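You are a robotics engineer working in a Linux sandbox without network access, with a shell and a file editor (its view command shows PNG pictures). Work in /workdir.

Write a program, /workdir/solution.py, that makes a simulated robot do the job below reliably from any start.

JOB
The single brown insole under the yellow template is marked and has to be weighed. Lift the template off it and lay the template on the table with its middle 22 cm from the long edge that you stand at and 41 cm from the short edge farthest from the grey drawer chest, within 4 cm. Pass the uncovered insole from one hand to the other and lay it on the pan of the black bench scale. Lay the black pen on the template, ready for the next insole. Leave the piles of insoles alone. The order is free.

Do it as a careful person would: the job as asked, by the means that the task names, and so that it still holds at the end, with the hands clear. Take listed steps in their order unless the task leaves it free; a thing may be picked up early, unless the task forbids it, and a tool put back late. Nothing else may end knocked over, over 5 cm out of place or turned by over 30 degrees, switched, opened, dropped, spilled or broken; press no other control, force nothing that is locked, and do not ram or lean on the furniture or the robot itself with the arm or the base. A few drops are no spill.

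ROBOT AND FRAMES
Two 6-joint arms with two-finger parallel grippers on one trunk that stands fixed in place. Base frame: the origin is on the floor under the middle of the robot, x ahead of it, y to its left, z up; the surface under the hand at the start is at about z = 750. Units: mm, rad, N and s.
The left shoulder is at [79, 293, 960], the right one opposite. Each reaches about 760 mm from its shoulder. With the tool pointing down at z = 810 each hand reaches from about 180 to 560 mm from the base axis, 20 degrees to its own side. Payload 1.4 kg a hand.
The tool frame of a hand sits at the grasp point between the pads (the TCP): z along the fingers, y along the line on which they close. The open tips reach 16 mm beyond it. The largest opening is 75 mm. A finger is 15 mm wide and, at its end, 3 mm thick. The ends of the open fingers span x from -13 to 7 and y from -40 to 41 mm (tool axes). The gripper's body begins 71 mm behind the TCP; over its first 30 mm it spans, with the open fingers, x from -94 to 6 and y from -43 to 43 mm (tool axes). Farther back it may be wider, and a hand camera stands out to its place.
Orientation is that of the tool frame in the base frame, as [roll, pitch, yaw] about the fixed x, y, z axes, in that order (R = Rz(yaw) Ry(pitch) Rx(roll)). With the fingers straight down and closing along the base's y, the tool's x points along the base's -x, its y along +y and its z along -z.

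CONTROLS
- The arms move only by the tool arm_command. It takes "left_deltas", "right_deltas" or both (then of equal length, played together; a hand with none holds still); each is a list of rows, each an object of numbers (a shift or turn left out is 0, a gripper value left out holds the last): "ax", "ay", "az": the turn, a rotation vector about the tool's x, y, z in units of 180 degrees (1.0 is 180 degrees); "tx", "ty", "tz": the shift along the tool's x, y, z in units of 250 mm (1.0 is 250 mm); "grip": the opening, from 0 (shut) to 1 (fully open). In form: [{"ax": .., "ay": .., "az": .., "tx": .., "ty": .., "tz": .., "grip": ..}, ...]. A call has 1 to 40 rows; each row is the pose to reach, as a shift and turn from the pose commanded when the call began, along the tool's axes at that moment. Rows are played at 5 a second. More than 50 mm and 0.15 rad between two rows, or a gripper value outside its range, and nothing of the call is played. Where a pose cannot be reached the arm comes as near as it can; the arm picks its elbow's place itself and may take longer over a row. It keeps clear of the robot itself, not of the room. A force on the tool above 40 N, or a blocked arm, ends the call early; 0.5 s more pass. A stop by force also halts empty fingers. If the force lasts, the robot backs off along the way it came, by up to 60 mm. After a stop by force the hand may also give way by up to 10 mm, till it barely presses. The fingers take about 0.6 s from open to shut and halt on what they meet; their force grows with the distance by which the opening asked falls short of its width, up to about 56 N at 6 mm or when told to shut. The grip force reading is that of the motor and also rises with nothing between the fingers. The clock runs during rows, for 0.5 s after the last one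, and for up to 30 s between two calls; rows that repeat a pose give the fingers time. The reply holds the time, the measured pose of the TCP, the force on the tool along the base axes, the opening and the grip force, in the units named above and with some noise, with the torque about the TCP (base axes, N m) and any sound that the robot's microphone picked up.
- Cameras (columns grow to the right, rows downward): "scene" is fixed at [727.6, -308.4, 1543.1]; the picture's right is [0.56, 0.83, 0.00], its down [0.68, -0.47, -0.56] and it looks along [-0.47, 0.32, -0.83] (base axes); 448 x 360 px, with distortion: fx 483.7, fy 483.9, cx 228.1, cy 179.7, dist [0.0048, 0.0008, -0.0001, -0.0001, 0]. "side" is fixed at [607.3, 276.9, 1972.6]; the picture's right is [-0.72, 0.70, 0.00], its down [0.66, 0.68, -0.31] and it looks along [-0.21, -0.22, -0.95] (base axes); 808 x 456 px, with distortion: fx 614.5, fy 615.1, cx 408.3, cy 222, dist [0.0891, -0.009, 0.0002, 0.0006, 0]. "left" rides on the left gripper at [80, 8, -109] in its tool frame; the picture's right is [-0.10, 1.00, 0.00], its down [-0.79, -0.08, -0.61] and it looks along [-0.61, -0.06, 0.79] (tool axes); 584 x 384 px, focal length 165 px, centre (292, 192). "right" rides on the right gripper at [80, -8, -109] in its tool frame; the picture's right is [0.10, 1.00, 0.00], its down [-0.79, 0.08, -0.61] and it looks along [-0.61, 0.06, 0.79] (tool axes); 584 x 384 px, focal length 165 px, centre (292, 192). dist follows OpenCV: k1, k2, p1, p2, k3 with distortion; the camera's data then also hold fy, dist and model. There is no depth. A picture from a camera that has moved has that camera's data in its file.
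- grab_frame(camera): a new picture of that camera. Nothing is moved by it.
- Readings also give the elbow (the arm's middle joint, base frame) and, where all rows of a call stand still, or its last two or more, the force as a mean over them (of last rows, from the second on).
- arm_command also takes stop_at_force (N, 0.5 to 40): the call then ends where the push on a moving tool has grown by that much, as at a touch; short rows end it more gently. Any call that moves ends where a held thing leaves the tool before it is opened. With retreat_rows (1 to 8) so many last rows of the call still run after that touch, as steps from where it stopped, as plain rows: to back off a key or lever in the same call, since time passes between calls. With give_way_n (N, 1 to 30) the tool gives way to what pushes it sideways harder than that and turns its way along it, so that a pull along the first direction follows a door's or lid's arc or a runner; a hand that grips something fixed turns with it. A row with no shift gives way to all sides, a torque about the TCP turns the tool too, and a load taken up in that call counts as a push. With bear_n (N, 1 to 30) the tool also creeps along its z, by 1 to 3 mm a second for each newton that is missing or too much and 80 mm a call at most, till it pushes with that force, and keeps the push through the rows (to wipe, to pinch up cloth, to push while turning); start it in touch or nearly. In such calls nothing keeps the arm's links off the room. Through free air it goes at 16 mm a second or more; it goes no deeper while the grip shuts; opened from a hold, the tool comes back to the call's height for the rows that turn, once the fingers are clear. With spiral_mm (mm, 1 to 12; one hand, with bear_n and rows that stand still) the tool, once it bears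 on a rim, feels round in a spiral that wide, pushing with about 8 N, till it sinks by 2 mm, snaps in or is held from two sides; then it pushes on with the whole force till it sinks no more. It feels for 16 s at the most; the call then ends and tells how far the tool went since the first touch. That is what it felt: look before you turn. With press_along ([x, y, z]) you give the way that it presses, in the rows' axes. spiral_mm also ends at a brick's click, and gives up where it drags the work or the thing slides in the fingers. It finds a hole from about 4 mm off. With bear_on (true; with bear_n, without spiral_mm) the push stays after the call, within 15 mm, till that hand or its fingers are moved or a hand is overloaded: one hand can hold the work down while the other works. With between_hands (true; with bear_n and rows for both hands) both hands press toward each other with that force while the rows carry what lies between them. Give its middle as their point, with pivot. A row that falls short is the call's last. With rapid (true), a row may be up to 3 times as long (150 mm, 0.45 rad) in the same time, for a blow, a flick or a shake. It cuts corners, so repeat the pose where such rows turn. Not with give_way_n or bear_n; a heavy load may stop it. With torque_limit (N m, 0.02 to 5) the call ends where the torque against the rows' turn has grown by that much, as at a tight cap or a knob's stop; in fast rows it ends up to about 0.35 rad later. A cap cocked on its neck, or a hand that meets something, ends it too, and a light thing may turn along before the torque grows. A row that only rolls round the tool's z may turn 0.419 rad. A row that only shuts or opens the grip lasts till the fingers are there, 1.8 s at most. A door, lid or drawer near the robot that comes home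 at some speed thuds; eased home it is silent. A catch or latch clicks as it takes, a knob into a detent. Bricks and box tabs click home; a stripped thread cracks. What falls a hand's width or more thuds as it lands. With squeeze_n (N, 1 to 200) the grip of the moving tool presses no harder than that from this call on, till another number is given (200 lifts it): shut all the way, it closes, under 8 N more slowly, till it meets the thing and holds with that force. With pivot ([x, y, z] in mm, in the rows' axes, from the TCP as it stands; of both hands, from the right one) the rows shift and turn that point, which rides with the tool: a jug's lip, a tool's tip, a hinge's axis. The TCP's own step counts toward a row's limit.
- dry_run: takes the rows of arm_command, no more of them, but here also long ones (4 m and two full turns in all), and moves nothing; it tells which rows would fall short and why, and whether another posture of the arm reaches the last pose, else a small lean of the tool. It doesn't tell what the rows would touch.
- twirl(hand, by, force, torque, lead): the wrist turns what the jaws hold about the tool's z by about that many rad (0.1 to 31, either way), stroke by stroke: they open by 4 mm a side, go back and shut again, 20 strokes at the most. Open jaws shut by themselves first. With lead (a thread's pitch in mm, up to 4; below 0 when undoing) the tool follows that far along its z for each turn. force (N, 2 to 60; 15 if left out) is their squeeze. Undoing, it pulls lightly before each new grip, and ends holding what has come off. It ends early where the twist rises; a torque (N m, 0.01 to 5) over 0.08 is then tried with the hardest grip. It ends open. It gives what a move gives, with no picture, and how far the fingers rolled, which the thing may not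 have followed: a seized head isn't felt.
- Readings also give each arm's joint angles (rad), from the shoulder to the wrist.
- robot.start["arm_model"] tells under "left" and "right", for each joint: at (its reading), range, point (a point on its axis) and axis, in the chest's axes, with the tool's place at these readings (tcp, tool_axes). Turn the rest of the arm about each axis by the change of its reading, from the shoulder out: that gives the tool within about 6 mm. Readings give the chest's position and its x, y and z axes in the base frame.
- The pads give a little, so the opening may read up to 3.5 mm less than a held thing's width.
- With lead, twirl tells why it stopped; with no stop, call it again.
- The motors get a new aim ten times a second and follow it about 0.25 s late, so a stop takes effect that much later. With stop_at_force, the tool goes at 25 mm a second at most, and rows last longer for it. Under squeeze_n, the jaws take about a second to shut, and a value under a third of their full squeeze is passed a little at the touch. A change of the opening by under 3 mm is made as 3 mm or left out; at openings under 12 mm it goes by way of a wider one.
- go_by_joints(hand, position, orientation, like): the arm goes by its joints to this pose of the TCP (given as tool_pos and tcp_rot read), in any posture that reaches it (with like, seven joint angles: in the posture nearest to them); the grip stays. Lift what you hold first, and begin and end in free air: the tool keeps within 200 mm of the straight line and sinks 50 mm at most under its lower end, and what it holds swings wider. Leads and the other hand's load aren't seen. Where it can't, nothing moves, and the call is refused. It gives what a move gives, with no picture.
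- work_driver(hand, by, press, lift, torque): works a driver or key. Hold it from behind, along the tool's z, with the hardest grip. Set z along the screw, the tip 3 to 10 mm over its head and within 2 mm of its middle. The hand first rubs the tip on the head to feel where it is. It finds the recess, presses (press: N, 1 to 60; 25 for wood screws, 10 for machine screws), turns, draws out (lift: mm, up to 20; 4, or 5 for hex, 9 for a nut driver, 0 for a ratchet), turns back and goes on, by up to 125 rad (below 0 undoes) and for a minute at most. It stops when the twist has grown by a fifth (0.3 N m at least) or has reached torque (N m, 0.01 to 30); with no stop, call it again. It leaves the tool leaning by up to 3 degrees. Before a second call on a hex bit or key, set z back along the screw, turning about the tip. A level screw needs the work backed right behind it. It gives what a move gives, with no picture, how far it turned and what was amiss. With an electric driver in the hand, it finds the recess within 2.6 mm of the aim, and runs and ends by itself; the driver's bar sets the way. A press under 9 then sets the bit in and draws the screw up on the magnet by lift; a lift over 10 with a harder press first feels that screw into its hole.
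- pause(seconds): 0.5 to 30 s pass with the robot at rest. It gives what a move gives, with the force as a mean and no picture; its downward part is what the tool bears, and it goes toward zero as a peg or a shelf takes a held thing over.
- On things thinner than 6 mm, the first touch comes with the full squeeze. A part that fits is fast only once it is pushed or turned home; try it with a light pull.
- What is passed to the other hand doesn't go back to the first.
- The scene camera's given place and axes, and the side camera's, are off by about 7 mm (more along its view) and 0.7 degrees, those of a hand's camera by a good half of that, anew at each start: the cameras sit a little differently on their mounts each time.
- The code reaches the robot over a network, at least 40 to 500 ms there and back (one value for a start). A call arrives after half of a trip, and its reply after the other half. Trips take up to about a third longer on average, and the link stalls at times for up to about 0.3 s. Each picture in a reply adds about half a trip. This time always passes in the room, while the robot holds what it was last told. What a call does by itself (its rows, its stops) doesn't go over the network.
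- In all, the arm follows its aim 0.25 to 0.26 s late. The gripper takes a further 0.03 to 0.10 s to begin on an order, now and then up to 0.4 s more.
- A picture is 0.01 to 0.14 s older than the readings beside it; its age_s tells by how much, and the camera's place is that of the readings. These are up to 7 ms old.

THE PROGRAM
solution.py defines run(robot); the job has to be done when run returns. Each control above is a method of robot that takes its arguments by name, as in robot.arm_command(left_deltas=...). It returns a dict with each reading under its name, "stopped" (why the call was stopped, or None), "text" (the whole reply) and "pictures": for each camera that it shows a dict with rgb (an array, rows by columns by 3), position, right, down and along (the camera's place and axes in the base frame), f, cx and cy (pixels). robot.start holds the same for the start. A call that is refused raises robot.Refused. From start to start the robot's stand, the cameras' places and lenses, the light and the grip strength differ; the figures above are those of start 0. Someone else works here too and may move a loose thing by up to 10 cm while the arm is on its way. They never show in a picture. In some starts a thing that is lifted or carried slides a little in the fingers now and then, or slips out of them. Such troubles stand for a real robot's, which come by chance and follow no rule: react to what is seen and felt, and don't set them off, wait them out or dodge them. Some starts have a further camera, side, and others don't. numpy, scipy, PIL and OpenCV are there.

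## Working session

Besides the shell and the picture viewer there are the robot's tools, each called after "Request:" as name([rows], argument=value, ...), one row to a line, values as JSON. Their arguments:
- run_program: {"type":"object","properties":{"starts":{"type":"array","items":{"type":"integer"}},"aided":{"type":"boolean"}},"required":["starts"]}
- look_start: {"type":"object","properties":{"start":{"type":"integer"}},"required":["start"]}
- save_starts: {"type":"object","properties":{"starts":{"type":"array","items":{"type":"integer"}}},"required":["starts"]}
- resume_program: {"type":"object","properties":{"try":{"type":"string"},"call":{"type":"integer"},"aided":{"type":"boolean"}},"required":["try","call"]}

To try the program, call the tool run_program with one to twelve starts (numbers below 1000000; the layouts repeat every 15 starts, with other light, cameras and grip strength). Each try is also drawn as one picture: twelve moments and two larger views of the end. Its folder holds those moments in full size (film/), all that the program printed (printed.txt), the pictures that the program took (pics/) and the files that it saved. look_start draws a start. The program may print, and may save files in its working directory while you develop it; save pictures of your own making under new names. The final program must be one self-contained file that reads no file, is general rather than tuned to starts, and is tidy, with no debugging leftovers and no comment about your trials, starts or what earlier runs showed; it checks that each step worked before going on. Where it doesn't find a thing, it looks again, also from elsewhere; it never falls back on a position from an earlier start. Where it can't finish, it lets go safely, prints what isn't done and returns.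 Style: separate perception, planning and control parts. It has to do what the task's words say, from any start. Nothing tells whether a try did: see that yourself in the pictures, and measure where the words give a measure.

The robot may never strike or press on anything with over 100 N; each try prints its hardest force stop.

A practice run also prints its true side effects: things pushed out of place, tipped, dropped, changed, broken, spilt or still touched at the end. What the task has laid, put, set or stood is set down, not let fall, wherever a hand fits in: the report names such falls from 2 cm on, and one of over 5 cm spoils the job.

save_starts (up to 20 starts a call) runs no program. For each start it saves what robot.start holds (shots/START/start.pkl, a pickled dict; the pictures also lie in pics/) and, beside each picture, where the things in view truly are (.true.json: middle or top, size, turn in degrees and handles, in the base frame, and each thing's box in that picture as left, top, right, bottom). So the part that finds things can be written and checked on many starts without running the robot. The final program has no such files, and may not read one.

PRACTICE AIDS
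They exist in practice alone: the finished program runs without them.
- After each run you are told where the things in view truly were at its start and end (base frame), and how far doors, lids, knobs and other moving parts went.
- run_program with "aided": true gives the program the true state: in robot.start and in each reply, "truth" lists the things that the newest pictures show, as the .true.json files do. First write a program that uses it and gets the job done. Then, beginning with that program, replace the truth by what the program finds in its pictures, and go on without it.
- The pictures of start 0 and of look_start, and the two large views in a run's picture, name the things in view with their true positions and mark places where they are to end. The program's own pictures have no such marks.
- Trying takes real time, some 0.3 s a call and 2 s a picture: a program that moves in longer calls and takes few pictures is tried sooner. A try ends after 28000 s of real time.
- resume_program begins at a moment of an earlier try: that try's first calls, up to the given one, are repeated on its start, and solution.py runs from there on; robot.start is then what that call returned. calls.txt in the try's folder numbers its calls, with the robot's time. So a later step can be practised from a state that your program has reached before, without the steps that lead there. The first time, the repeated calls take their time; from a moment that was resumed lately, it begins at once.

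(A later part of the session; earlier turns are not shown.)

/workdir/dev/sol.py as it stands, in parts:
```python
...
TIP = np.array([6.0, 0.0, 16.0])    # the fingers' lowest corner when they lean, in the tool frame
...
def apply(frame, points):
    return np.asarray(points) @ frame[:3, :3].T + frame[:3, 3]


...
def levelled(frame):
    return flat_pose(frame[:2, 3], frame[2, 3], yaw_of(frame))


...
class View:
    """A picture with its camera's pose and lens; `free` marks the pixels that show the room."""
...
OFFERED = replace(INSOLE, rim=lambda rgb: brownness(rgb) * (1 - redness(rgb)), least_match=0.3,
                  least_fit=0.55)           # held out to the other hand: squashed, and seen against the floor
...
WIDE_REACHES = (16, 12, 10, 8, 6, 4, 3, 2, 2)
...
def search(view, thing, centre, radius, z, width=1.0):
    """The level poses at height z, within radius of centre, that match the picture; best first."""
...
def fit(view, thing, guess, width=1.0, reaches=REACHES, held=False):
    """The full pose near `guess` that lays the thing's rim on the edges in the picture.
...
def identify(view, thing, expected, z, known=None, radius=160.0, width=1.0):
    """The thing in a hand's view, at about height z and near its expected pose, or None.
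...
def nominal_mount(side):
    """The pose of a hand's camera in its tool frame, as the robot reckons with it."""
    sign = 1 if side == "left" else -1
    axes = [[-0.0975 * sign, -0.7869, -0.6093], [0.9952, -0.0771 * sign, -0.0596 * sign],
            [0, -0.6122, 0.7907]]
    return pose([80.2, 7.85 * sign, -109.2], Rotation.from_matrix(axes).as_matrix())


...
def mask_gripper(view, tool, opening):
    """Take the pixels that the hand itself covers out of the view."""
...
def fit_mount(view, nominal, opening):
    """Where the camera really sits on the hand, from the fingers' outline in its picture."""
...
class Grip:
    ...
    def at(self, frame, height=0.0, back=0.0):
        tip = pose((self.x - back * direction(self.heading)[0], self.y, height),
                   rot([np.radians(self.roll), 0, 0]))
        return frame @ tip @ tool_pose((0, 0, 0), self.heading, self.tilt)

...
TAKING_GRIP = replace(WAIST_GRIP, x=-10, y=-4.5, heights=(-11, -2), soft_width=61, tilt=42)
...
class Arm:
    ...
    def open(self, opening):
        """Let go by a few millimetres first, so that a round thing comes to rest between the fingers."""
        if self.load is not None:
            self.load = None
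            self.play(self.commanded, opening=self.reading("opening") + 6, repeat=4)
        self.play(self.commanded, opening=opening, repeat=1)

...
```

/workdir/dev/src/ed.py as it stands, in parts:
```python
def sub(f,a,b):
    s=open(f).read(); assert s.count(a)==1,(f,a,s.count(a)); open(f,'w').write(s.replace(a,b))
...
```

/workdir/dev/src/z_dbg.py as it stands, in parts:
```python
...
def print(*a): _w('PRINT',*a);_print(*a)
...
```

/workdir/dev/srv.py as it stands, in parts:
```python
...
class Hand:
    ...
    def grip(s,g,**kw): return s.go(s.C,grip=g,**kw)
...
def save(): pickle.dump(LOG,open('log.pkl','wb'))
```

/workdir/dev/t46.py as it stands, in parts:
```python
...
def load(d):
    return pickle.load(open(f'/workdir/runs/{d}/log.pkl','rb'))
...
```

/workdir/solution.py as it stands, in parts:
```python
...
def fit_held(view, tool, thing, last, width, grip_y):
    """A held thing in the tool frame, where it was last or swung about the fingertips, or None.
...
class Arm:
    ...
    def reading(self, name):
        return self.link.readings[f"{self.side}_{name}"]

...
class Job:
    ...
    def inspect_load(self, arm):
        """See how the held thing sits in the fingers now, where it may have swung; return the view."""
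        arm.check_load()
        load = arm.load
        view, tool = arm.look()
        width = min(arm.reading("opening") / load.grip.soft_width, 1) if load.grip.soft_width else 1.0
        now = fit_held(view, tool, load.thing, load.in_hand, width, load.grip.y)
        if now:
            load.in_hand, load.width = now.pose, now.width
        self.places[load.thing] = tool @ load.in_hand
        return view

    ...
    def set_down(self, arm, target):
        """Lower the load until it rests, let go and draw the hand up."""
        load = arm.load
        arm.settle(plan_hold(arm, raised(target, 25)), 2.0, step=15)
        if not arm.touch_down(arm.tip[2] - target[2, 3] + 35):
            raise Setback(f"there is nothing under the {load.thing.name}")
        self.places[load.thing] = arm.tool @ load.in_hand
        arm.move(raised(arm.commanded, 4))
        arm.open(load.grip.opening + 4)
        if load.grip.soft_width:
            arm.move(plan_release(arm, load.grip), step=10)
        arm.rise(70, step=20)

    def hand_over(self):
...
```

```bash
cd /workdir && sed -n 604,899p solution.py
```

```text
# ======================================================================================
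# Perception: the hand cameras
# ======================================================================================

# A finger's outline as its camera sees it, in the tool frame, with y from the finger's pad.
FINGER = np.array([(-31.3, 0.6, -17.5), (-5.1, -0.2, 13.9), (6.4, 0.7, 15.4), (4.8, 2.8, 18.6),
                   (5.5, 7.7, -11.5), (6.6, 21.1, -46.3)])
FINGER_SAMPLES = (12, 3, 1, 6, 12)
FINGER_ROOT = np.array([(6, 35, -71), (-60, 0, -60)])
GRIPPER_BODY = np.array(list(product((-94, 6), (-52, 52), (-66, -130))), float)


def nominal_mount(side):
    """The pose of a hand's camera in its tool frame, as the robot reckons with it."""
    sign = 1 if side == "left" else -1
    axes = [[-0.0975 * sign, -0.7869, -0.6093], [0.9952, -0.0771 * sign, -0.0596 * sign],
            [0, -0.6122, 0.7907]]
    return pose([80.2, 7.85 * sign, -109.2], Rotation.from_matrix(axes).as_matrix())


def both_fingers(corners, opening):
    return [(corners + [0, opening / 2, 0]) * [1, sign, 1] for sign in (1, -1)]


def mask_gripper(view, tool, opening):
    """Take the pixels that the hand itself covers out of the view."""
    parts = both_fingers(np.vstack([FINGER, FINGER_ROOT]), opening) + [GRIPPER_BODY]
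    covered = np.zeros(view.free.shape, np.uint8)
    for part in parts:
        pixels = np.round(view.project(part, tool)).astype(np.int32)
        cv2.fillPoly(covered, [cv2.convexHull(pixels) if part is GRIPPER_BODY else pixels], 1)
    view.free[cv2.dilate(covered, disc(5)) > 0] = 0


def fit_mount(view, nominal, opening):
    """Where the camera really sits on the hand, from the fingers' outline in its picture."""
    points, tangents = [], []
    for sign, corners in zip((1, -1), both_fingers(FINGER, opening)):
        for a, b, count in zip(corners, corners[1:], FINGER_SAMPLES):
            points += [a + (b - a) * (k + 0.5) / count for k in range(count)]
            tangents += [sign * (b - a) / norm(b - a)] * count
    points, tangents = np.array(points), np.array(tangents)

    def outline(values):
        tool = view.camera @ inv(nudged(nominal, values))
        pixels = view.project(points, tool)
        along = view.project(points + 0.3 * tangents, tool) - pixels
        return pixels, np.c_[along[:, 1], -along[:, 0]] / norm(along, axis=1, keepdims=True)

    feature = darkness(view.rgb)
    smooth = cv2.GaussianBlur(feature, (0, 0), 1)
    shifts = np.array(list(product(range(-14, 15), repeat=2)), float)[:, None]
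    mm_per_pixel = norm(nominal[:3, 3]) / view.focal[0]
    trials = []
    for forward in range(-15, 16, 3):
        pixels, normals = outline(np.r_[nominal[:3, 2] * forward, 0, 0, 0])
        inside, outside = (sample(smooth, pixels + off * normals + shifts) for off in (-1.5, 1.5))
        scores = np.clip(inside - outside, -0.1, 0.3).mean(1)
        trials.append((scores.max(), *(-mm_per_pixel * shifts[scores.argmax(), 0]), forward))
    values = np.r_[nominal[:3, :3] @ max(trials)[1:], 0, 0, 0]
    spread = np.array([5, 5, 5, 0.003, 0.003, 0.003])
    for reach in (4, 3, 2, 2):
        pixels, normals = outline(values)
        offsets, falls = find_steps(feature, pixels, normals, reach)
        edges = pixels + normals * offsets[:, None]
        values = adjust(lambda v: ((outline(v)[0] - edges) * normals).sum(1), values, spread,
                        2.5 * (falls > 0.15), 0.7)
    return Sighting(nudged(nominal, values), np.mean((abs(offsets) < 0.8) & (falls > 0.15)))


# ======================================================================================
# Planning
# ======================================================================================

CARRY = 38.0                        # how high things are carried over the table
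HANDOVER_HEIGHT = 60.0              # enough for the insole's toe to pass over the scale
MOST_TILT = 49.0                    # beyond this a hand's camera comes too near the table
EASY = 0.2                          # rad from the joints' limits that count as easy reach


def tool_pose(tip, heading, tilt):
    """Fingertips at `tip`, leaning forward by `tilt` along `heading`, the camera behind them."""
    axes = rot([0, 0, np.radians(heading)]) @ rot([0, -np.radians(tilt), 0]) @ np.diag([-1.0, 1, -1])
    return pose(np.asarray(tip, float) - axes @ TIP, axes)


class Kinematics:
    """One arm's chain of joints, to tell beforehand how well it reaches a pose."""

    ELBOW, STRAIGHTEST = 2, 0.3     # the robot stretches an arm no further than this

    def __init__(self, start, side):
        model = start["arm_model"][side]
        moving = [k for k, (low, high) in enumerate(model["range"]) if high > low]
        chest = pose(start["chest position"], np.array(start["chest axes"]).T)
        self.home = np.array(model["at"])[moving]
        self.low, self.high = np.array(model["range"])[moving].T
        self.points = apply(chest, np.array(model["point"])[moving])
        axes = np.array(model["axis"])[moving] @ chest[:3, :3].T
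        self.axes = axes / norm(axes, axis=1, keepdims=True)
        tool_axes = Rotation.from_matrix(np.array(model["tool_axes"]).T).as_matrix()
        self.tool = chest @ pose(model["tcp"], tool_axes)

    def forward(self, angles):
        """The tool's pose and its Jacobian."""
        links, points, axes = np.eye(4), [], []
        for axis, point, angle in zip(self.axes, self.points, angles - self.home):
            points.append(apply(links, point))
            axes.append(links[:3, :3] @ axis)
            turn = rot(axis * angle)
            links = links @ pose(point - turn @ point, turn)
        tool = links @ self.tool
        return tool, np.hstack([np.cross(axes, tool[:3, 3] - points), axes]).T

    def margin(self, target):
        """The joints' least distance from their limits at this pose; -1 if it is out of reach."""
        angles, scale = self.home, np.array([1, 1, 1, 200, 200, 200.0])
        for _ in range(40):
            tool, jacobian = self.forward(angles)
            error = np.r_[target[:3, 3] - tool[:3, 3], rotvec(target[:3, :3] @ tool[:3, :3].T)] * scale
            if norm(error) < 0.5:
                room = np.minimum(angles - self.low, self.high - angles)
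                return min(room.min(), 0.4 * (angles[self.ELBOW] - self.STRAIGHTEST))
            jacobian = jacobian * scale[:, None]
            change = np.linalg.solve(jacobian.T @ jacobian + 30 * np.eye(6), jacobian.T @ error)
            angles = np.clip(angles + change * min(1, 0.4 / abs(change).max()), self.low, self.high)
        return -1.0

    def ease(self, *targets):
        least = np.inf
        for target in targets:
            least = min(least, self.margin(target))
            if least < 0:
                break
        return least


@dataclass(frozen=True)
class Grip:
    """A way to take a thing by its two long sides. Places are those of the fingertips in its frame."""
    x: float
    y: float
    heights: tuple              # from the lowest to the highest that still holds
    slack: float                # how far off to the side the open fingers still clear it
    opening: float
    squeeze: float
    holds: tuple                # openings that mean it is held
    soft_width: float = 0.0     # of a thing that squashes: its width here
    heading: float = 0.0        # 0: the hand comes from the thing's -x end, 180: from the other
    tilt: float = 35.0
    roll: float = 0.0           # about the thing's x

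    def at(self, frame, height=0.0, back=0.0):
        tip = pose((self.x - back * direction(self.heading)[0], self.y, height),
                   rot([np.radians(self.roll), 0, 0]))
        return frame @ tip @ tool_pose((0, 0, 0), self.heading, self.tilt)

    def variants(self, tilts):
        return [replace(self, heading=self.heading + turn, tilt=tilt) for tilt in tilts for turn in (0, 180)]


TEMPLATE_GRIP = Grip(-23, 2, (-10, 5.5), 3.5, opening=44, squeeze=35, holds=(28, 41))
TEMPLATE_END_GRIP = replace(TEMPLATE_GRIP, x=-90, y=1, opening=52, holds=(35, 46))
HEEL_GRIP = Grip(-80, -1.7, (-9, 0), 5, opening=75, squeeze=18, holds=(34, 62), soft_width=63, tilt=42)
WAIST_GRIP = Grip(-25, -4, (-9, 0), 6, opening=75, squeeze=18, holds=(32, 62), soft_width=60, heading=180)
TAKING_GRIP = replace(WAIST_GRIP, x=-10, y=-4.5, heights=(-11, -2), soft_width=61, tilt=42)
PEN_GRIP = Grip(0, 0, (-25, 7), 8, opening=34, squeeze=15, holds=(3, 14))

# To swing the insole's heel toward +y, the shut fingertips come down on that side, pass behind the
# heel and push it back aslant.
HEEL_PUSH = Grip(-135, 42, (-4.5, 0), 9, opening=4, squeeze=0, holds=(0, 0), roll=-15)
HEEL_PUSH_PATH = ((-148, 30), (-148, -23), (-134, -23), (-124, -5), (-114, 14), (-104, 32))


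@dataclass
class Load:
    """What a hand holds."""
    thing: Thing
    grip: Grip
    in_hand: np.ndarray         # its pose in the tool frame
    lean: np.ndarray            # how it seemed to lean while it was level: the arm's own error
    haven: np.ndarray           # where to put it down if the step fails
    width: float = 1.0


def first_easy(options, ease, enough=EASY, least=0.0):
    """The first option that is easily reached, else the one that is reached best."""
    best, best_ease = None, least
    for option in options:
        value = ease(*option)
        if value >= enough:
            return option
        if value > best_ease:
            best, best_ease = option, value
    if best is None:
        raise OutOfReach("it is out of reach")
    return best


def first_reached(arm, tools):
    """The first of these poses that the arm reaches and can rise from, else the last."""
    return next((tool for tool in tools if arm.kinematics.ease(tool, raised(tool, 60)) > EASY / 3), tools[-1])


def plan_move(arms, grips, source, targets=None):
    """An arm, a grip and the first of the targets such that the arm can pick and lay the thing."""
    source = levelled(source)

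    def ease(arm, grip, target):
        return arm.kinematics.ease(grip.at(source), grip.at(target), grip.at(source, 60), grip.at(target, 60))

    for least, target in product((EASY / 2, 0.0), targets or [source]):
        with suppress(OutOfReach):
            return first_easy(product(arms, grips, [target]), ease, least=least)
    raise OutOfReach("it is out of reach")


def plan_lay(arm, grip, targets):
    return first_easy(product(targets),
                      lambda target: arm.kinematics.ease(grip.at(target), grip.at(target, 60)))[0]


def plan_hold(arm, target):
    """The tool's pose that brings its load to the target. A load that has turned in the fingers is
    righted as far as the arm and its camera allow, and raised by what it then still hangs down."""
    load, target = arm.load, target @ pose(rotation=arm.load.lean)
    exact = target @ inv(load.in_hand)
    plain = pivoted(exact, rotvec((inv(exact) @ load.grip.at(target))[:3, :3]))
    least = [-0.3, np.radians(load.grip.tilt - MOST_TILT), -0.3]
    righting = np.clip(rotvec((inv(plain) @ exact)[:3, :3]), least, 0.3)
    tool = first_reached(arm, [pivoted(plain, righting), pivoted(plain, righting / 2), plain])
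    rim = load.thing.outline.upper
    return raised(tool, max((apply(target, rim) - apply(tool @ load.in_hand, rim))[:, 2]))


def plan_release(arm, grip):
    """The pose to which the open hand stands up, lest its leaning fingers stay wedged on the insole."""
    turns = np.radians(grip.tilt - 12) * np.outer((1, 0.5, 0), (0, 1, 0))
    return first_reached(arm, [raised(pivoted(arm.commanded, turn), 7) for turn in turns])


def plan_lookout(arms, xy, headings, back=55.0, z=TABLE_Z + 125):
    """An arm, and a pose from which its camera sees the table round xy, ahead of the fingers' way."""
    poses = [tool_pose((*(xy - (back + more) * direction(heading)), z), heading, tilt)
             for heading in headings for more in (0, 40, 100) for tilt in (20, 30, 40)]
    return first_easy(product(arms, poses), lambda arm, lookout: arm.kinematics.ease(lookout))


def plan_off_scale(thing, place, scale):
    """The least shift along its x that takes a thing clear of the scale, under whose rim it fits."""
    def clear(shift):
        rim = apply(inv(levelled(scale)) @ place @ pose(shift), thing.outline.upper)
        return (abs(rim[:, :2]) > SCALE_SIZE / 2 + 6).any(1).all()

    return next(filter(clear, ((x * sign, 0, 0) for x in range(0, 100, 15) for sign in (1, -1))), (0, 0, 0))


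def plan_handover(giver, taker, goal):
    """Where the insole changes hands: low over the table near its edge, where the taking hand
    could also pick it up, and with the giving hand's camera clear of the pile at the left."""
    def spot(shift, turn):
        forward, sideways = direction(turn)
        xy = apply(goal, [45 - FROM_LONG_EDGE + 127 * forward, 200 - 220 * sideways - shift, 0])
        return flat_pose(xy, TABLE_Z + HANDOVER_HEIGHT, yaw_of(goal) - turn)

    def ease(place):
        taking = TAKING_GRIP.at(place, -HANDOVER_HEIGHT), TAKING_GRIP.at(place, 60, 30)
        return min(giver.kinematics.ease(HEEL_GRIP.at(place)), taker.kinematics.ease(*taking))

    spots = (spot(shift, turn) for shift in range(0, 250, 25) for turn in (45, 55, 35))
    return first_easy(product(spots), ease, enough=0.35)[0]


def agreeing(edges):
    """Of weighted sightings of one edge, the group with the most weight that agrees."""
    groups = [[(other, weight) for other, weight in edges if abs(other.depth(edge.point)) < 35]
              for edge, _ in edges]
    return max(groups, key=weight_of, default=[])


def weight_of(edges):
    return sum(weight for _, weight in edges)


def template_goal(front, side):
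    """The template's middle, from weighted sightings of the long and the short edge."""
    normal = sum(edge.normal * weight for edge, weight in front)
    normal /= norm(normal)
    across = direction(bearing(normal) - 90)
    goal = np.zeros(2)
    for axis, edges, inset in ((normal, front, FROM_LONG_EDGE), (across, side, FROM_SHORT_EDGE)):
        offsets, weights = zip(*((edge.point @ axis, weight) for edge, weight in edges))
        goal += (np.average(offsets, weights=weights) + inset) * axis
    return flat_pose(goal, TABLE_Z + TEMPLATE.rest, bearing(normal))
```

```bash
cd /workdir/dev && cat src/build.py; cat src/z_dbg.py; cat lib.py | head -80; cat src/ed.py; diff sol.py ../solution.py | head
```

```text
import sys,os
d=os.path.dirname(os.path.abspath(__file__))
parts=[p for p in ('a_head.py','b_perc.py','c_plan.py','d_ctrl.py','e_job.py') if os.path.exists(f'{d}/{p}')]
s=''.join(open(f'{d}/{p}').read() for p in parts)
s=s.replace('@@TPL@@',open(d+'/tpl.txt').read()).replace('@@INS@@',open(d+'/ins.txt').read()).rstrip()+'\n'
open(d+'/../sol.py','w').write(s)
if len(sys.argv)>1:
    for x in sys.argv[1:]:
        if x!='clean': s+='\n\n'+open(f'{d}/{x}').read()
    open('/workdir/solution.py','w').write(s)
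import pickle as _pk, traceback as _tb
np.set_printoptions(precision=1,suppress=True,linewidth=200)
_LOG=[];_TXT=[];_J=[None];_PICS=[]
def _w(*a): _TXT.append('%6.1f '%_J[0].link.readings['clock']+' '.join(str(x) for x in a))
def _d(M): return '%s %s'%(M[:3,3],np.degrees(Rotation.from_matrix(M[:3,:3]).as_euler('xyz')))
def _wrap(name,f):
    g=globals()[name]
    def h(*a,**k):
        r=g(*a,**k);f(r,*a,**k);return r
    globals()[name]=h
def _wrapm(c,name,f,pre=False):
    g=getattr(c,name)
    def h(*a,**k):
        if pre: f(*a,**k);return g(*a,**k)
        r=g(*a,**k);f(r,*a,**k);return r
    setattr(c,name,h)
def _fit(r,v,t,g,*a,**k): _w('  fit',getattr(v,'n',''),t.name,'%.2f w%.2f'%(r.quality,r.width),_d(r.pose));_LOG.append(('fit',v.n,t.name,v.camera.copy(),g,r.pose,r.quality,r.width))
_wrap('fit',_fit)
_wrap('search',lambda r,v,t,*a,**k:_w('  search',v.n,t.name,*['%.2f %s %d;'%(x.quality,x.pose[:2,3],round(yaw_of(x.pose))) for x in r]))
_wrap('fit_mount',lambda r,v,n,o:_w('  mount %.2f'%r.quality,r.pose[:3,3]-n[:3,3]))
_wrap('long_edge',lambda r,*a:_w('  long',r and '%s %.1f %.0f'%(r.point,bearing(r.normal),r.length)))
_wrap('short_edge',lambda r,*a:_w('  short',r and '%s %.1f %.0f'%(r.point,bearing(r.normal),r.length)))
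_wrap('fuller_side',lambda r,*a:_w('crowd %.2f %.2f'%tuple(a),r))
_wrap('template_goal',lambda r,*a:_w('goal',_d(r)))
_wrap('plan_handover',lambda r,*a:_w('spot',_d(r)))
_wrap('plan_move',lambda r,*a:_w('plan',r[0].side,r[1].x,r[1].heading,r[1].tilt,_d(r[2])))
def _view(self,camera):
    r=self.robot.grab_frame(camera=camera);v=View(r['pictures'][camera]);v.n=len(_PICS);p=dict(r['pictures'][camera])
    _PICS.append((camera,p,{k:x for k,x in self.readings.items() if k not in('pictures','text','truth','arm_model')},[a.mount.pose for a in _J[0].arms],r.get('truth')));return v
Link.view=_view
_wrapm(Arm,'stay',lambda s:_w('    STAY',s.side,[l[:200] for l in s.link.readings['text'].split('\n') if 'out of reach' in l],np.array(s.reading('joint angles')).round(2).tolist()),True)
def _play(r,s,t,*a,**k): _w('    mv',s.side[0],s.tip,'err',s.tool[:3,3]-t[:3,3],'F',np.array(s.reading('force')),'o',s.reading('opening'),s.reading('grasp_force'),(r or '')[:70],('OOR',[l[:230] for l in s.link.readings['text'].split('\n') if 'out of reach' in l],np.array(s.reading('joint angles')).round(2).tolist()) if 'out of reach' in s.link.readings['text'] else '',[l for l in s.link.readings['text'].split('\n') if 'sound' in l or 'clear' in l] or '')
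_wrapm(Arm,'play',_play)
_wrapm(Arm,'touch_down',lambda r,s,d:_w('touch',r,s.tip))
_wrapm(Job,'follow',lambda r,s,a,t,*x,**k:_w(' follow',t.name,r))
_wrapm(Job,'inspect_load',lambda r,s,a:_w(' load',a.load.thing.name,_d(inv(a.load.in_hand)@inv(tool_pose((0,0,0),a.load.grip.heading,a.load.grip.tilt))),a.reading('opening'),a.reading('grasp_force')))
for _n in('measure_table','calibrate','pick','pick_insole','swing_heel','lift','carry','set_down','check_template','check_insole','check_pen','hand_over','recover','seize'): _wrapm(Job,_n,lambda *a,_n=_n,**k:_w('==',_n),True)
_wrapm(Job,'__init__',lambda r,s,*a:_J.__setitem__(0,s))
_print=print
def print(*a): _w('PRINT',*a);_print(*a)
_run=run
def run(robot):
    try: _run(robot)
    except Exception: _print(_tb.format_exc()[-900:])
    finally:
        open('trace.txt','w').write('\n'.join(_TXT)+'\n');_pk.dump((_LOG,_PICS),open('log.pkl','wb'))
import pickle,json,glob,numpy as np,cv2
from scipy.spatial.transform import Rotation as Ro
def load(s): return pickle.load(open(f'/workdir/shots/{s}/start.pkl','rb'))
def truth(s):
    T={}
    for f in glob.glob(f'/workdir/shots/{s}/pics/*.true.json'):
        for t in json.load(open(f))['things']:
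            k=t['name']
            if k=='left insole': k+=str(t['centre'][2])
            T[k]=t
    return T
def proj(p,P):
    R=np.array([p['right'],p['down'],p['along']]);c=(np.asarray(P,float)-p['position'])@R.T
    x=c[...,0]/c[...,2];y=c[...,1]/c[...,2]
    if 'dist' in p:
        k1,k2,p1,p2,k3=p['dist'];r2=x*x+y*y;g=1+k1*r2+k2*r2*r2+k3*r2**3
        x,y=x*g+2*p1*x*y+p2*(r2+2*x*x),y*g+p1*(r2+2*y*y)+2*p2*x*y
    return np.stack([p['f']*x+p['cx'],p.get('fy',p['f'])*y+p['cy']],-1)
def ortho(p,o,yaw,ur,vr,z,res):
    u,v=np.meshgrid(np.arange(*ur,res),np.arange(*vr,res)[::-1])
    c,s=np.cos(yaw),np.sin(yaw)
    P=np.stack([o[0]+c*u-s*v,o[1]+s*u+c*v,0*u+z],-1)
    q=proj(p,P).astype(np.float32)
    return cv2.remap(p['rgb'],q[...,0],q[...,1],cv2.INTER_CUBIC)
def sub(f,a,b):
    s=open(f).read(); assert s.count(a)==1,(f,a,s.count(a)); open(f,'w').write(s.replace(a,b))
def between(f,a,b,new):
    s=open(f).read();i=s.index(a);j=s.index(b,i) if b else len(s);open(f,'w').write(s[:i]+new+s[j:])
H,P,C,D,J,Z='a_head.py','b_perc.py','c_plan.py','d_ctrl.py','e_job.py','z_dbg.py'
```

```bash
cd /workdir/dev && cat > h1.py <<'E'
import json,sys,numpy as np,cv2
from PIL import Image
from sol import *
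np.set_printoptions(precision=1,suppress=True,linewidth=200)
def d(M): return '%s %s'%(M[:3,3],np.degrees(Rotation.from_matrix(M[:3,:3]).as_euler('xyz')))
def pic(path):
    p=json.load(open(path[:-4]+'.json'));p['rgb']=np.array(Image.open(path).convert('RGB'));return p
def handview(path,side,opening=75,mount=None):
    v=View(pic(path));n=nominal_mount(side);tool=v.camera@inv(n)
    if mount is not None: v.camera=tool@mount
    mask_gripper(v,tool,opening);return v,tool
def best_mount(paths,side):
    n=nominal_mount(side)
    return max((fit_mount(View(pic(p)),n,75) for p in paths),key=lambda m:m.quality)
if __name__=='__main__':
    R='/workdir/runs/050_start175/pics/'
    m=best_mount([R+'080_right.png'],'right');print(m.quality)
    ims=[]
    for k in ('173','249'):
        v,tool=handview(R+k+'_right.png','right',mount=m.pose)
        place=levelled(tool@inv(TAKING_GRIP.at(np.eye(4),100,50)))
        print(k,'expected',d(place))
        for w in (0.72,0.78,0.85):
            gs=search(v,OFFERED,place[:2,3],60,place[2,3],w)
            for g in [x.pose for x in gs]+[place]:
                f=fit(v,OFFERED,g,w,WIDE_REACHES);print('  w',w,'guess',d(g),'->','%.2f w%.2f'%(f.quality,f.width),d(f.pose))
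    for k in ('180','252','254','261'):
        v,tool=handview(R+k+'_right.png','right',mount=m.pose)
        print(k,'tip',apply(tool,TIP),'implied',d(tool@inv(TAKING_GRIP.at(np.eye(4),45,25.75))))
E
python3 h1.py
```

```text
0.8382352941176471
173 expected [484.5  31.1 810.4] [   0.     0.  -100.9]
  w 0.72 guess [480.5  53.1 810.4] [   0.    0. -102.] -> 0.84 w0.72 [481.4  47.8 819.2] [   2.4    6.7 -103.5]
  w 0.72 guess [464.5 -22.9 810.4] [ 0.  0. 78.] -> 0.71 w0.71 [453.9 -65.  796.9] [ -0.2 -14.8  75.9]
  w 0.72 guess [484.5  31.1 810.4] [   0.     0.  -100.9] -> 0.84 w0.71 [481.4  47.7 819.3] [   2.4    6.7 -103.5]
  w 0.78 guess [480.5  55.1 810.4] [   0.    0. -102.] -> 0.89 w0.76 [481.6  53.  813.6] [   4.9    8.7 -103.5]
  w 0.78 guess [462.5 -22.9 810.4] [ 0.  0. 78.] -> 0.71 w0.76 [454.5 -57.3 786.9] [ -8.4 -16.9  76.4]
  w 0.78 guess [484.5  31.1 810.4] [   0.     0.  -100.9] -> 0.90 w0.76 [481.6  52.9 813.7] [   4.9    8.7 -103.5]
  w 0.85 guess [480.5  55.1 810.4] [   0.    0. -102.] -> 0.92 w0.81 [481.8  58.9 806.9] [   7.3   10.9 -103.6]
  w 0.85 guess [462.5 -22.9 810.4] [ 0.  0. 78.] -> 0.72 w0.83 [454.7 -51.  777.6] [-16.8 -19.3  77.1]
  w 0.85 guess [484.5  31.1 810.4] [   0.     0.  -100.9] -> 0.92 w0.81 [481.8  58.8 806.9] [   7.3   10.9 -103.6]
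249 expected [487.3  31.8 812. ] [   0.     0.  -100.7]
  w 0.72 guess [487.3  57.8 812. ] [   0.    0. -102.] -> 0.88 w0.73 [486.9  53.7 822.8] [   4.1    9.1 -103. ]
  w 0.72 guess [469.3 -22.2 812. ] [ 0.  0. 78.] -> 0.67 w0.72 [460.5 -59.  800.9] [  1.2 -13.3  76. ]
  w 0.72 guess [487.3  31.8 812. ] [   0.     0.  -100.7] -> 0.88 w0.73 [486.9  53.7 822.8] [   4.1    9.1 -103. ]
  w 0.78 guess [487.3  59.8 812. ] [   0.    0. -102.] -> 0.89 w0.76 [487.3  57.5 818.9] [   6.    10.8 -103.2]
  w 0.78 guess [467.3 -24.2 812. ] [ 0.  0. 78.] -> 0.68 w0.77 [460.9 -50.2 787.8] [ -0.7 -16.7  75.4]
  w 0.78 guess [487.3  31.8 812. ] [   0.     0.  -100.7] -> 0.89 w0.76 [487.3  57.4 818.9] [   6.    10.9 -103.2]
  w 0.85 guess [487.3  59.8 812. ] [   0.    0. -102.] -> 0.85 w0.81 [487.6  62.5 814.2] [   8.9   14.7 -103.4]
  w 0.85 guess [467.3 -24.2 812. ] [ 0.  0. 78.] -> 0.66 w0.83 [462.  -46.1 781.1] [-16.4 -19.2  77.9]
  w 0.85 guess [487.3  31.8 812. ] [   0.     0.  -100.7] -> 0.85 w0.81 [487.6  62.4 814.2] [   8.8   14.5 -103.3]
180 tip [456.   53.  818.1] implied [480.5  74.6 783.1] [  18.4   16.7 -104.2]
252 tip [476.3  30.8 867.6] implied [487.   49.2 824.7] [   2.3    6.  -103. ]
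254 tip [478.8  46.2 839. ] implied [489.7  65.3 796.4] [   2.9    6.8 -101.9]
261 tip [480.8  55.6 819.6] implied [491.2  73.5 776.4] [   2.8    5.  -101.2]
```

```bash
cd /workdir/dev && cat > h2.py <<'E'
from h1 import *
R='/workdir/runs/050_start175/pics/'
m=best_mount([R+'080_right.png'],'right')
for k in ('173','249'):
    v,tool=handview(R+k+'_right.png','right',mount=m.pose)
    place=levelled(tool@inv(TAKING_GRIP.at(np.eye(4),100,50)))
    for w in (0.65,0.7,0.75,0.8,0.9,1.0):
        f=identify(v,OFFERED,place,place[2,3],radius=60,width=w)
        print(k,w,f and ('%.2f w%.2f'%(f.quality,f.width),d(f.pose)))
E
python3 h2.py; ls -d ../runs/*/ | wc -l; ls ../runs/*/trace.txt | sed 's/.*runs\///; s/_start.*//' | uniq -c | tr '\n' ' '; f=$(ls ../runs/045_*/trace.txt ../runs/044_*/trace.txt ../runs/043_*/trace.txt 2>/dev/null | head -1); echo $f; sed -n '/== hand_over/,/== seize/p' $f | grep -v '    mv'
```

```text
173 0.65 ('0.81 w0.67', '[481.   41.5 825.6] [  -1.     4.3 -103.4]')
173 0.7 ('0.82 w0.70', '[481.2  45.6 821.4] [   1.     6.  -103.5]')
173 0.75 ('0.86 w0.74', '[481.5  50.7 816.1] [   3.9    7.8 -103.5]')
173 0.8 ('0.90 w0.77', '[481.6  54.8 811.6] [   5.9    9.5 -103.6]')
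173 0.9 ('0.88 w0.85', '[482.   63.2 802.2] [  10.4   12.6 -103.7]')
173 1.0 ('0.73 w1.00', '[482.2  76.4 787.5] [  18.7   17.2 -104.2]')
249 0.65 ('0.86 w0.68', '[486.5  47.1 828.5] [   1.     4.9 -103. ]')
249 0.7 ('0.88 w0.72', '[486.8  52.3 824.2] [   3.4    8.4 -103. ]')
249 0.75 ('0.89 w0.75', '[487.1  55.6 820.7] [   5.3    9.9 -103.1]')
249 0.8 ('0.88 w0.78', '[487.4  58.8 817.6] [   6.7   11.8 -103.2]')
249 0.9 ('0.83 w0.84', '[487.8  65.8 810.4] [  11.1   15.8 -103.5]')
249 1.0 ('0.71 w1.00', '[488.1  78.4 794.6] [  21.2   19.  -103.8]')
206
      1 013       6 014       4 015       2 016       4 017       5 018       3 019       3 020       6 021       3 022      10 023      10 029       6 033      12 034       6 035       3 036       6 037       8 038       6 039       8 040       4 041       6 042      12 043       1 046       6 047       6 049 ../runs/043_start135/trace.txt
 167.2 == hand_over
 167.2 spot [439.2  44.3 810. ] [  0.    0.  -91.3]
 167.2 == carry
 172.4   fit 27 insole 0.83 w0.68 [-55.    0.8  69.5] [179.7 -42.  180. ]
 172.4   fit 27 insole 0.83 w0.68 [-55.    0.8  69.5] [179.7 -42.  180. ]
 172.4  load insole [-81.1  -0.8  -1.1] [ 0.4 -0.  -0. ] 43.1 14.6
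 177.2   search 28 insole 0.60 [440.2  55.7] -90; 0.38 [442.2   5.7] -87;
 177.2   fit 28 insole 0.76 w0.70 [440.5  47.9 809.3] [ -0.4  13.8 -87.1]
 180.4   fit 29 insole 0.79 w0.70 [440.2  51.3 803.6] [  2.6   1.9 -87.6]
 180.4   fit 29 insole 0.79 w0.70 [440.2  51.3 803.6] [  2.5   1.9 -87.6]
 180.4  follow insole [28.4 -2.4 45. ]
 183.2   fit 30 insole 0.78 w0.71 [438.7  53.2 803.9] [  2.1   2.1 -87.4]
 183.2   fit 30 insole 0.78 w0.71 [438.8  53.2 803.9] [  1.9   2.1 -87.4]
 183.2  follow insole [ 3.2 -2.6 13.8]
 188.9   fit 31 insole 0.74 w0.73 [442.8  52.  804.8] [ -0.8   2.9 -88.7]
 188.9   fit 31 insole 0.74 w0.73 [442.8  52.  804.7] [ -0.8   2.9 -88.7]
 188.9  follow insole [-10.3  -9.8  -9.5]
 191.7   fit 32 insole 0.77 w0.72 [442.7  51.4 804.2] [ -1.3   2.5 -88.8]
 191.7   fit 32 insole 0.77 w0.72 [442.7  51.4 804.2] [ -1.3   2.5 -88.8]
 191.7  follow insole [-10.5  -5.7  -5.6]
 191.7 == seize
```

```bash
cd /workdir/dev && cat > h3.py <<'E'
import glob,re,numpy as np
rows=[]
for f in sorted(glob.glob('../runs/0[34]*/trace.txt')):
    L=[l.rstrip() for l in open(f) if '    mv' not in l]
    for i,l in enumerate(L):
        if '== hand_over' in l:
            j=i+1
            while j<len(L) and ' search ' not in L[j] and 'PRINT' not in L[j]: j+=1
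            if j>=len(L) or 'PRINT' in L[j]: continue
            k=j+1
            while k+1<len(L) and ' fit ' in L[k+1] and L[k+1].split()[2]==L[j].split()[2]: k+=1
            n=[float(x) for x in re.findall(r'-?\d+\.\d*',L[k].split('insole')[1])]
            op=[float(x.split()[-2]) for x in L[i:j] if ' load insole' in x]
            nxt=next((x for x in L[k:] if 'PRINT' in x or '== seize' in x),'')
            rows.append((f.split('/')[2],n[0],n[1],op[-1]/63 if op else 0,n[5],n[6],nxt[7:90]))
a=np.array([r[1:6] for r in rows]);print(len(a))
for name,c in zip(('q','w','opening/63','roll','pitch'),a.T): print(name,np.percentile(c,[0,2,10,50,90,98,100]).round(2))
for r in rows:
    if abs(r[4])>7 or r[2]>0.85 or 'PRINT' in r[6]: print(r)
E
python3 h3.py
cd /workdir; python3 - <<'E'
import glob,json,os
for run in ('048_start160','050_start176','050_start180'):
    out=[]
    for f in sorted(glob.glob(f'runs/{run}/pics/*_right.json')):
        d=json.load(open(f)); out.append((os.path.basename(f)[:3],[round(x) for x in d['position']]))
    print(run,out)
E
```

```text
90
q [0.62 0.65 0.74 0.78 0.83 0.89 0.9 ]
w [0.66 0.68 0.69 0.71 0.75 0.77 0.77]
opening/63 [0.67 0.67 0.68 0.69 0.72 0.74 0.75]
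roll [-7.6  -6.43 -3.72  1.1   7.49 12.54 14.2 ]
pitch [ 0.4   2.85  6.19 11.8  17.92 26.32 31.  ]
('033_start1044', 0.65, 0.66, 0.6698412698412699, 2.5, 20.1, 'PRINT Setback in passing the insole from hand to hand onto the scale: the insole ha')
('033_start1088', 0.8, 0.74, 0.7063492063492064, 8.3, 17.9, '== seize')
('033_start120', 0.81, 0.68, 0.6761904761904762, 8.8, 10.4, '== seize')
('034_start125', 0.83, 0.74, 0.719047619047619, 6.4, 3.8, 'PRINT Setback in passing the insole from hand to hand onto the scale: the insole ha')
('034_start133', 0.83, 0.72, 0.6793650793650793, 12.5, 15.5, '== seize')
('035_start0', 0.72, 0.7, 0.707936507936508, 7.4, 19.9, '== seize')
('037_start0', 0.7, 0.7, 0.707936507936508, 10.6, 23.6, '== seize')
('038_start1003', 0.89, 0.72, 0.6857142857142857, 9.3, 8.8, '== seize')
('038_start1022', 0.79, 0.71, 0.7063492063492064, -7.6, 11.7, '== seize')
('039_start2002', 0.83, 0.74, 0.711111111111111, 9.0, 7.7, 'PRINT Setback in passing the insole from hand to hand onto the scale: the insole ha')
('040_start2011', 0.62, 0.67, 0.6936507936507937, 1.1, 18.4, 'PRINT Setback in passing the insole from hand to hand onto the scale: the insole ha')
('040_start2012', 0.79, 0.77, 0.7476190476190476, -2.3, 6.2, 'PRINT Setback in passing the insole from hand to hand onto the scale: the insole ha')
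('040_start2017', 0.77, 0.69, 0.6825396825396826, 12.7, 31.0, '== seize')
('041_start2011', 0.8, 0.72, 0.6904761904761905, 8.5, 7.8, '== seize')
('042_start1007', 0.72, 0.69, 0.7158730158730159, 7.2, 25.9, '== seize')
('043_start143', 0.63, 0.68, 0.707936507936508, 14.2, 27.8, '== seize')
('046_start333710', 0.76, 0.7, 0.6746031746031746, -3.9, 11.6, 'PRINT Setback in passing the insole from hand to hand onto the scale: the insole ha')
('046_start333710', 0.77, 0.7, 0.6746031746031746, -4.1, 10.5, 'PRINT Setback in passing the insole from hand to hand onto the scale: the insole ha')
048_start160 [('000', [227, -141, 1070]), ('093', [315, -330, 970]), ('096', [363, -33, 930]), ('098', [397, -66, 931]), ('100', [326, 2, 924]), ('193', [459, -146, 956]), ('197', [450, -114, 897]), ('200', [453, -96, 866]), ('206', [458, -88, 849]), ('212', [458, -90, 850]), ('220', [459, -90, 848]), ('223', [355, -314, 842]), ('225', [358, -319, 838]), ('248', [330, -337, 967]), ('307', [327, -338, 972])]
050_start176 [('000', [186, -63, 1100]), ('086', [326, -263, 971]), ('168', [426, -91, 957]), ('171', [429, -56, 888]), ('175', [430, -34, 872]), ('178', [432, -23, 856]), ('187', [432, -22, 857]), ('190', [360, -240, 843]), ('216', [336, -262, 969]), ('286', [335, -269, 968])]
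050_start180 [('000', [265, -197, 1066]), ('065', [261, -347, 970]), ('068', [283, -32, 929]), ('157', [436, -144, 958]), ('161', [452, -106, 887]), ('164', [444, -93, 852]), ('169', [446, -80, 836]), ('176', [446, -83, 836]), ('181', [447, -82, 840]), ('190', [448, -81, 842]), ('193', [290, -326, 841]), ('219', [277, -352, 968]), ('278', [258, -351, 972])]
```

```bash
cd /workdir && python3 - <<'E'
from PIL import Image, ImageDraw
import glob
runs=['048_start160','050_start176','050_start180']
m=Image.new('RGB',(5*360,3*290))
for r,run in enumerate(runs):
    for c,f in enumerate(sorted(glob.glob(f'runs/{run}/film/*.png'))[2:7]):
        im=Image.open(f).convert('RGB').resize((360,290));ImageDraw.Draw(im).text((4,3),run+' '+f.split('/')[-1],fill=(0,255,255))
        m.paste(im,(c*360,r*290))
m.save('dev/out/moved.png')
E
```

```text
(no output)
```

View /workdir/dev/out/moved.png

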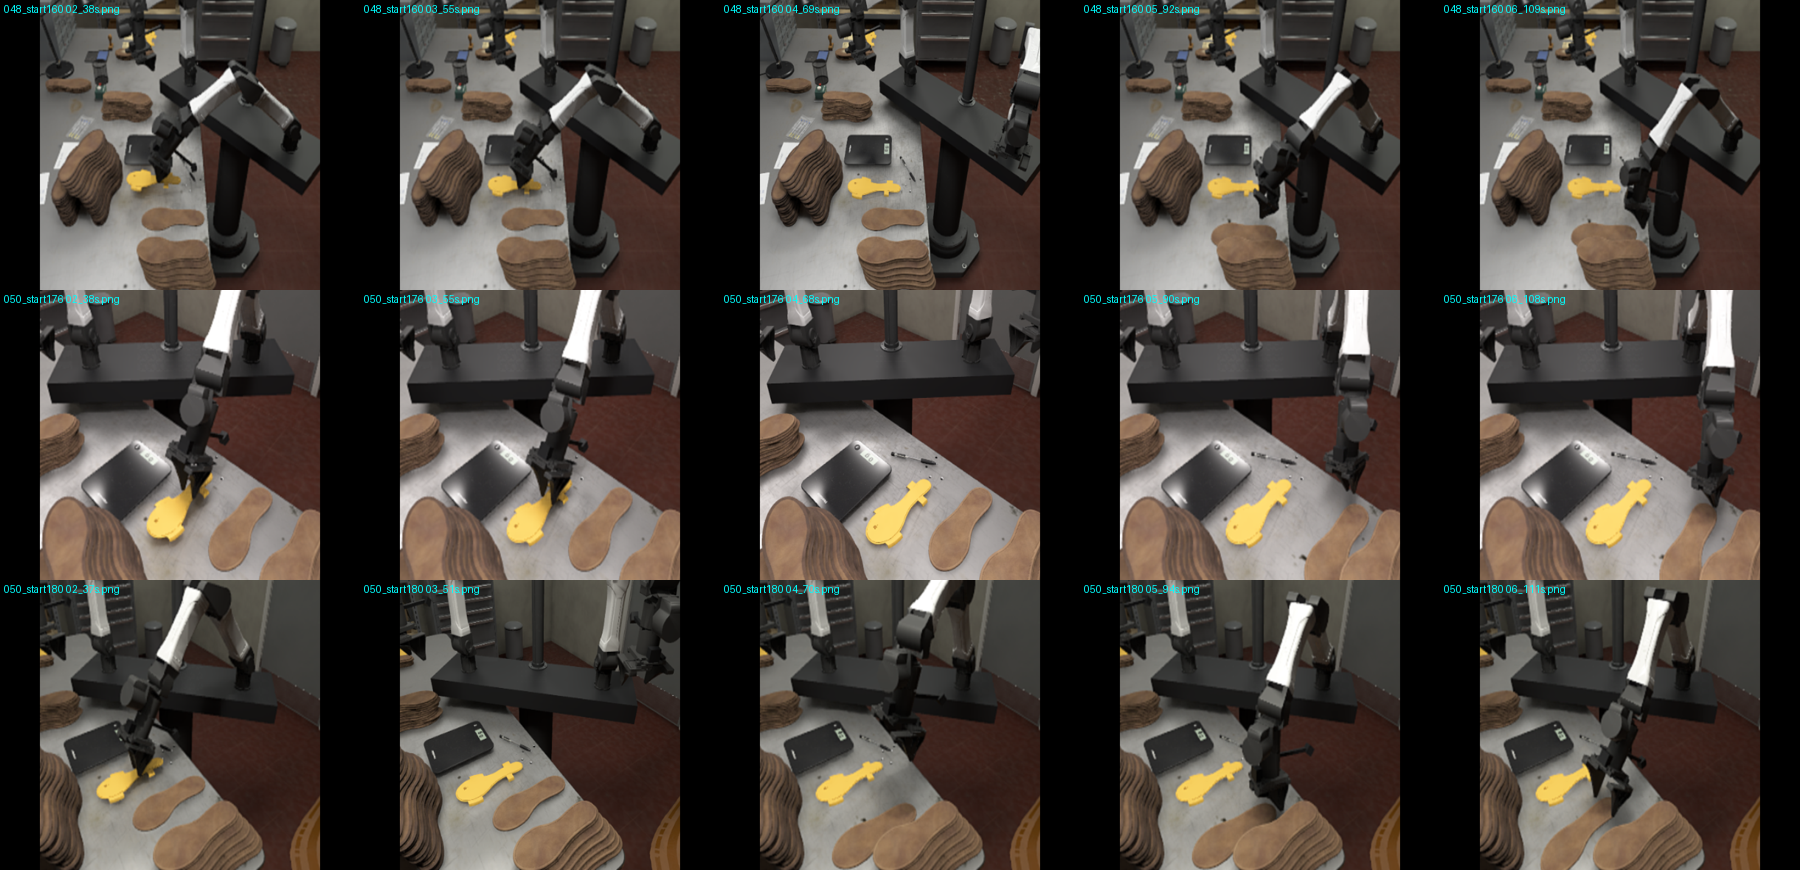

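```bash
cd /workdir/dev/src && python3 - <<'E'
from ed import *
sub(J,'''        width = min(arm.reading("opening") / load.grip.soft_width, 1) if load.grip.soft_width else 1.0
        now = fit_held(view, tool, load.thing, load.in_hand, width, load.grip.y)
''','''        if load.grip.soft_width:
            load.width = min(arm.reading("opening") / load.grip.soft_width, 1)
        now = fit_held(view, tool, load.thing, load.in_hand, load.width if load.grip.soft_width else 1.0, load.grip.y)
''')
sub(J,'''        if load.grip.soft_width:
            load.width = min(arm.reading("opening") / load.grip.soft_width, 1)
        now = fit_held(view, tool, load.thing, load.in_hand, load.width if load.grip.soft_width else 1.0, load.grip.y)
''','''        load.width = min(arm.reading("opening") / load.grip.soft_width, 1) if load.grip.soft_width else 1.0
        now = fit_held(view, tool, load.thing, load.in_hand, load.width, load.grip.y)
''')
E
python3 build.py clean && cd /workdir && diff solution.py dev/final_048.py; python3 -m py_compile solution.py && echo compiled
```

```text
1209,1210c1209,1210
<         load.width = min(arm.reading("opening") / load.grip.soft_width, 1) if load.grip.soft_width else 1.0
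<         now = fit_held(view, tool, load.thing, load.in_hand, load.width, load.grip.y)
---
>         width = min(arm.reading("opening") / load.grip.soft_width, 1) if load.grip.soft_width else 1.0
>         now = fit_held(view, tool, load.thing, load.in_hand, width, load.grip.y)
compiled
```

Request:
run_program(starts=[175])

```text
start 175: the program ran to its end; ended at 220 s after 213 calls; force stops 0; side effects: none; picture: runs/051_start175/film.png
truly, at the start (base frame, mm): left marking template middle [572.0, 99.0, 759.0], turned -45.0 degrees; table marking spot top [552.0, -85.0, 750.0], turned -135.0 degrees; right insole middle [580.0, 100.0, 756.0], turned -45.0 degrees; bench scale pan top [451.0, -225.0, 768.0], turned -135.0 degrees; pen middle [376.0, -11.0, 755.0], turned -108.0 degrees; bench scale tare button middle [339.0, -190.0, 769.0], slid to -0.0 (shut 0.0, open 2.0); bench scale middle [438.0, -212.0, 759.0], turned -135.0 degrees; left insole middle [681.0, 197.0, 791.0], turned -45.0 degrees; left insole middle [679.0, 202.0, 785.0], turned -45.0 degrees; left insole middle [690.0, 215.0, 780.0], turned -46.0 degrees; marked left insole middle [344.0, -479.0, 805.0], turned 136.0 degrees; marked left insole middle [344.0, -489.0, 818.0], turned 132.0 degrees; marked left insole middle [346.0, -495.0, 824.0], turned 131.0 degrees; left insole middle [695.0, 230.0, 774.0], turned -49.0 degrees; marked left insole middle [349.0, -492.0, 812.0], turned 132.0 degrees; marked left insole middle [354.0, -482.0, 793.0], turned 136.0 degrees
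truly, at the end (base frame, mm): left marking template middle [542.0, -54.0, 755.0], turned -46.0 degrees; table marking spot top [552.0, -85.0, 750.0], turned -135.0 degrees; right insole middle [456.0, -228.0, 773.0], turned -137.0 degrees; bench scale pan top [451.0, -225.0, 768.0], turned -135.0 degrees; pen middle [557.0, -67.0, 764.0], turned -46.0 degrees; marked left insole middle [346.0, -495.0, 824.0], turned 131.0 degrees; marked left insole middle [344.0, -489.0, 818.0], turned 132.0 degrees; marked left insole middle [344.0, -479.0, 805.0], turned 136.0 degrees; marked left insole middle [349.0, -492.0, 812.0], turned 132.0 degrees; marked left insole middle [356.0, -487.0, 799.0], turned 135.0 degrees; marked left insole middle [354.0, -482.0, 793.0], turned 136.0 degrees; marked left insole middle [363.0, -486.0, 787.0], turned 138.0 degrees; marked left insole middle [371.0, -485.0, 781.0], turned 138.0 degrees; marked left insole middle [359.0, -467.0, 768.0], turned 137.0 degrees; marked left insole middle [365.0, -482.0, 775.0], turned 136.0 degrees; marked left insole middle [371.0, -476.0, 761.0], turned 142.0 degrees
truly, parts that move: bench scale tare button slides from 0 (shut) to 2 (open) mm: -0 at the start, -0 to -0 on the way, -0 at the end
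Done: laying the template at its place on the table
Done: passing the insole from hand to hand onto the scale
Done: laying the pen on the template
```

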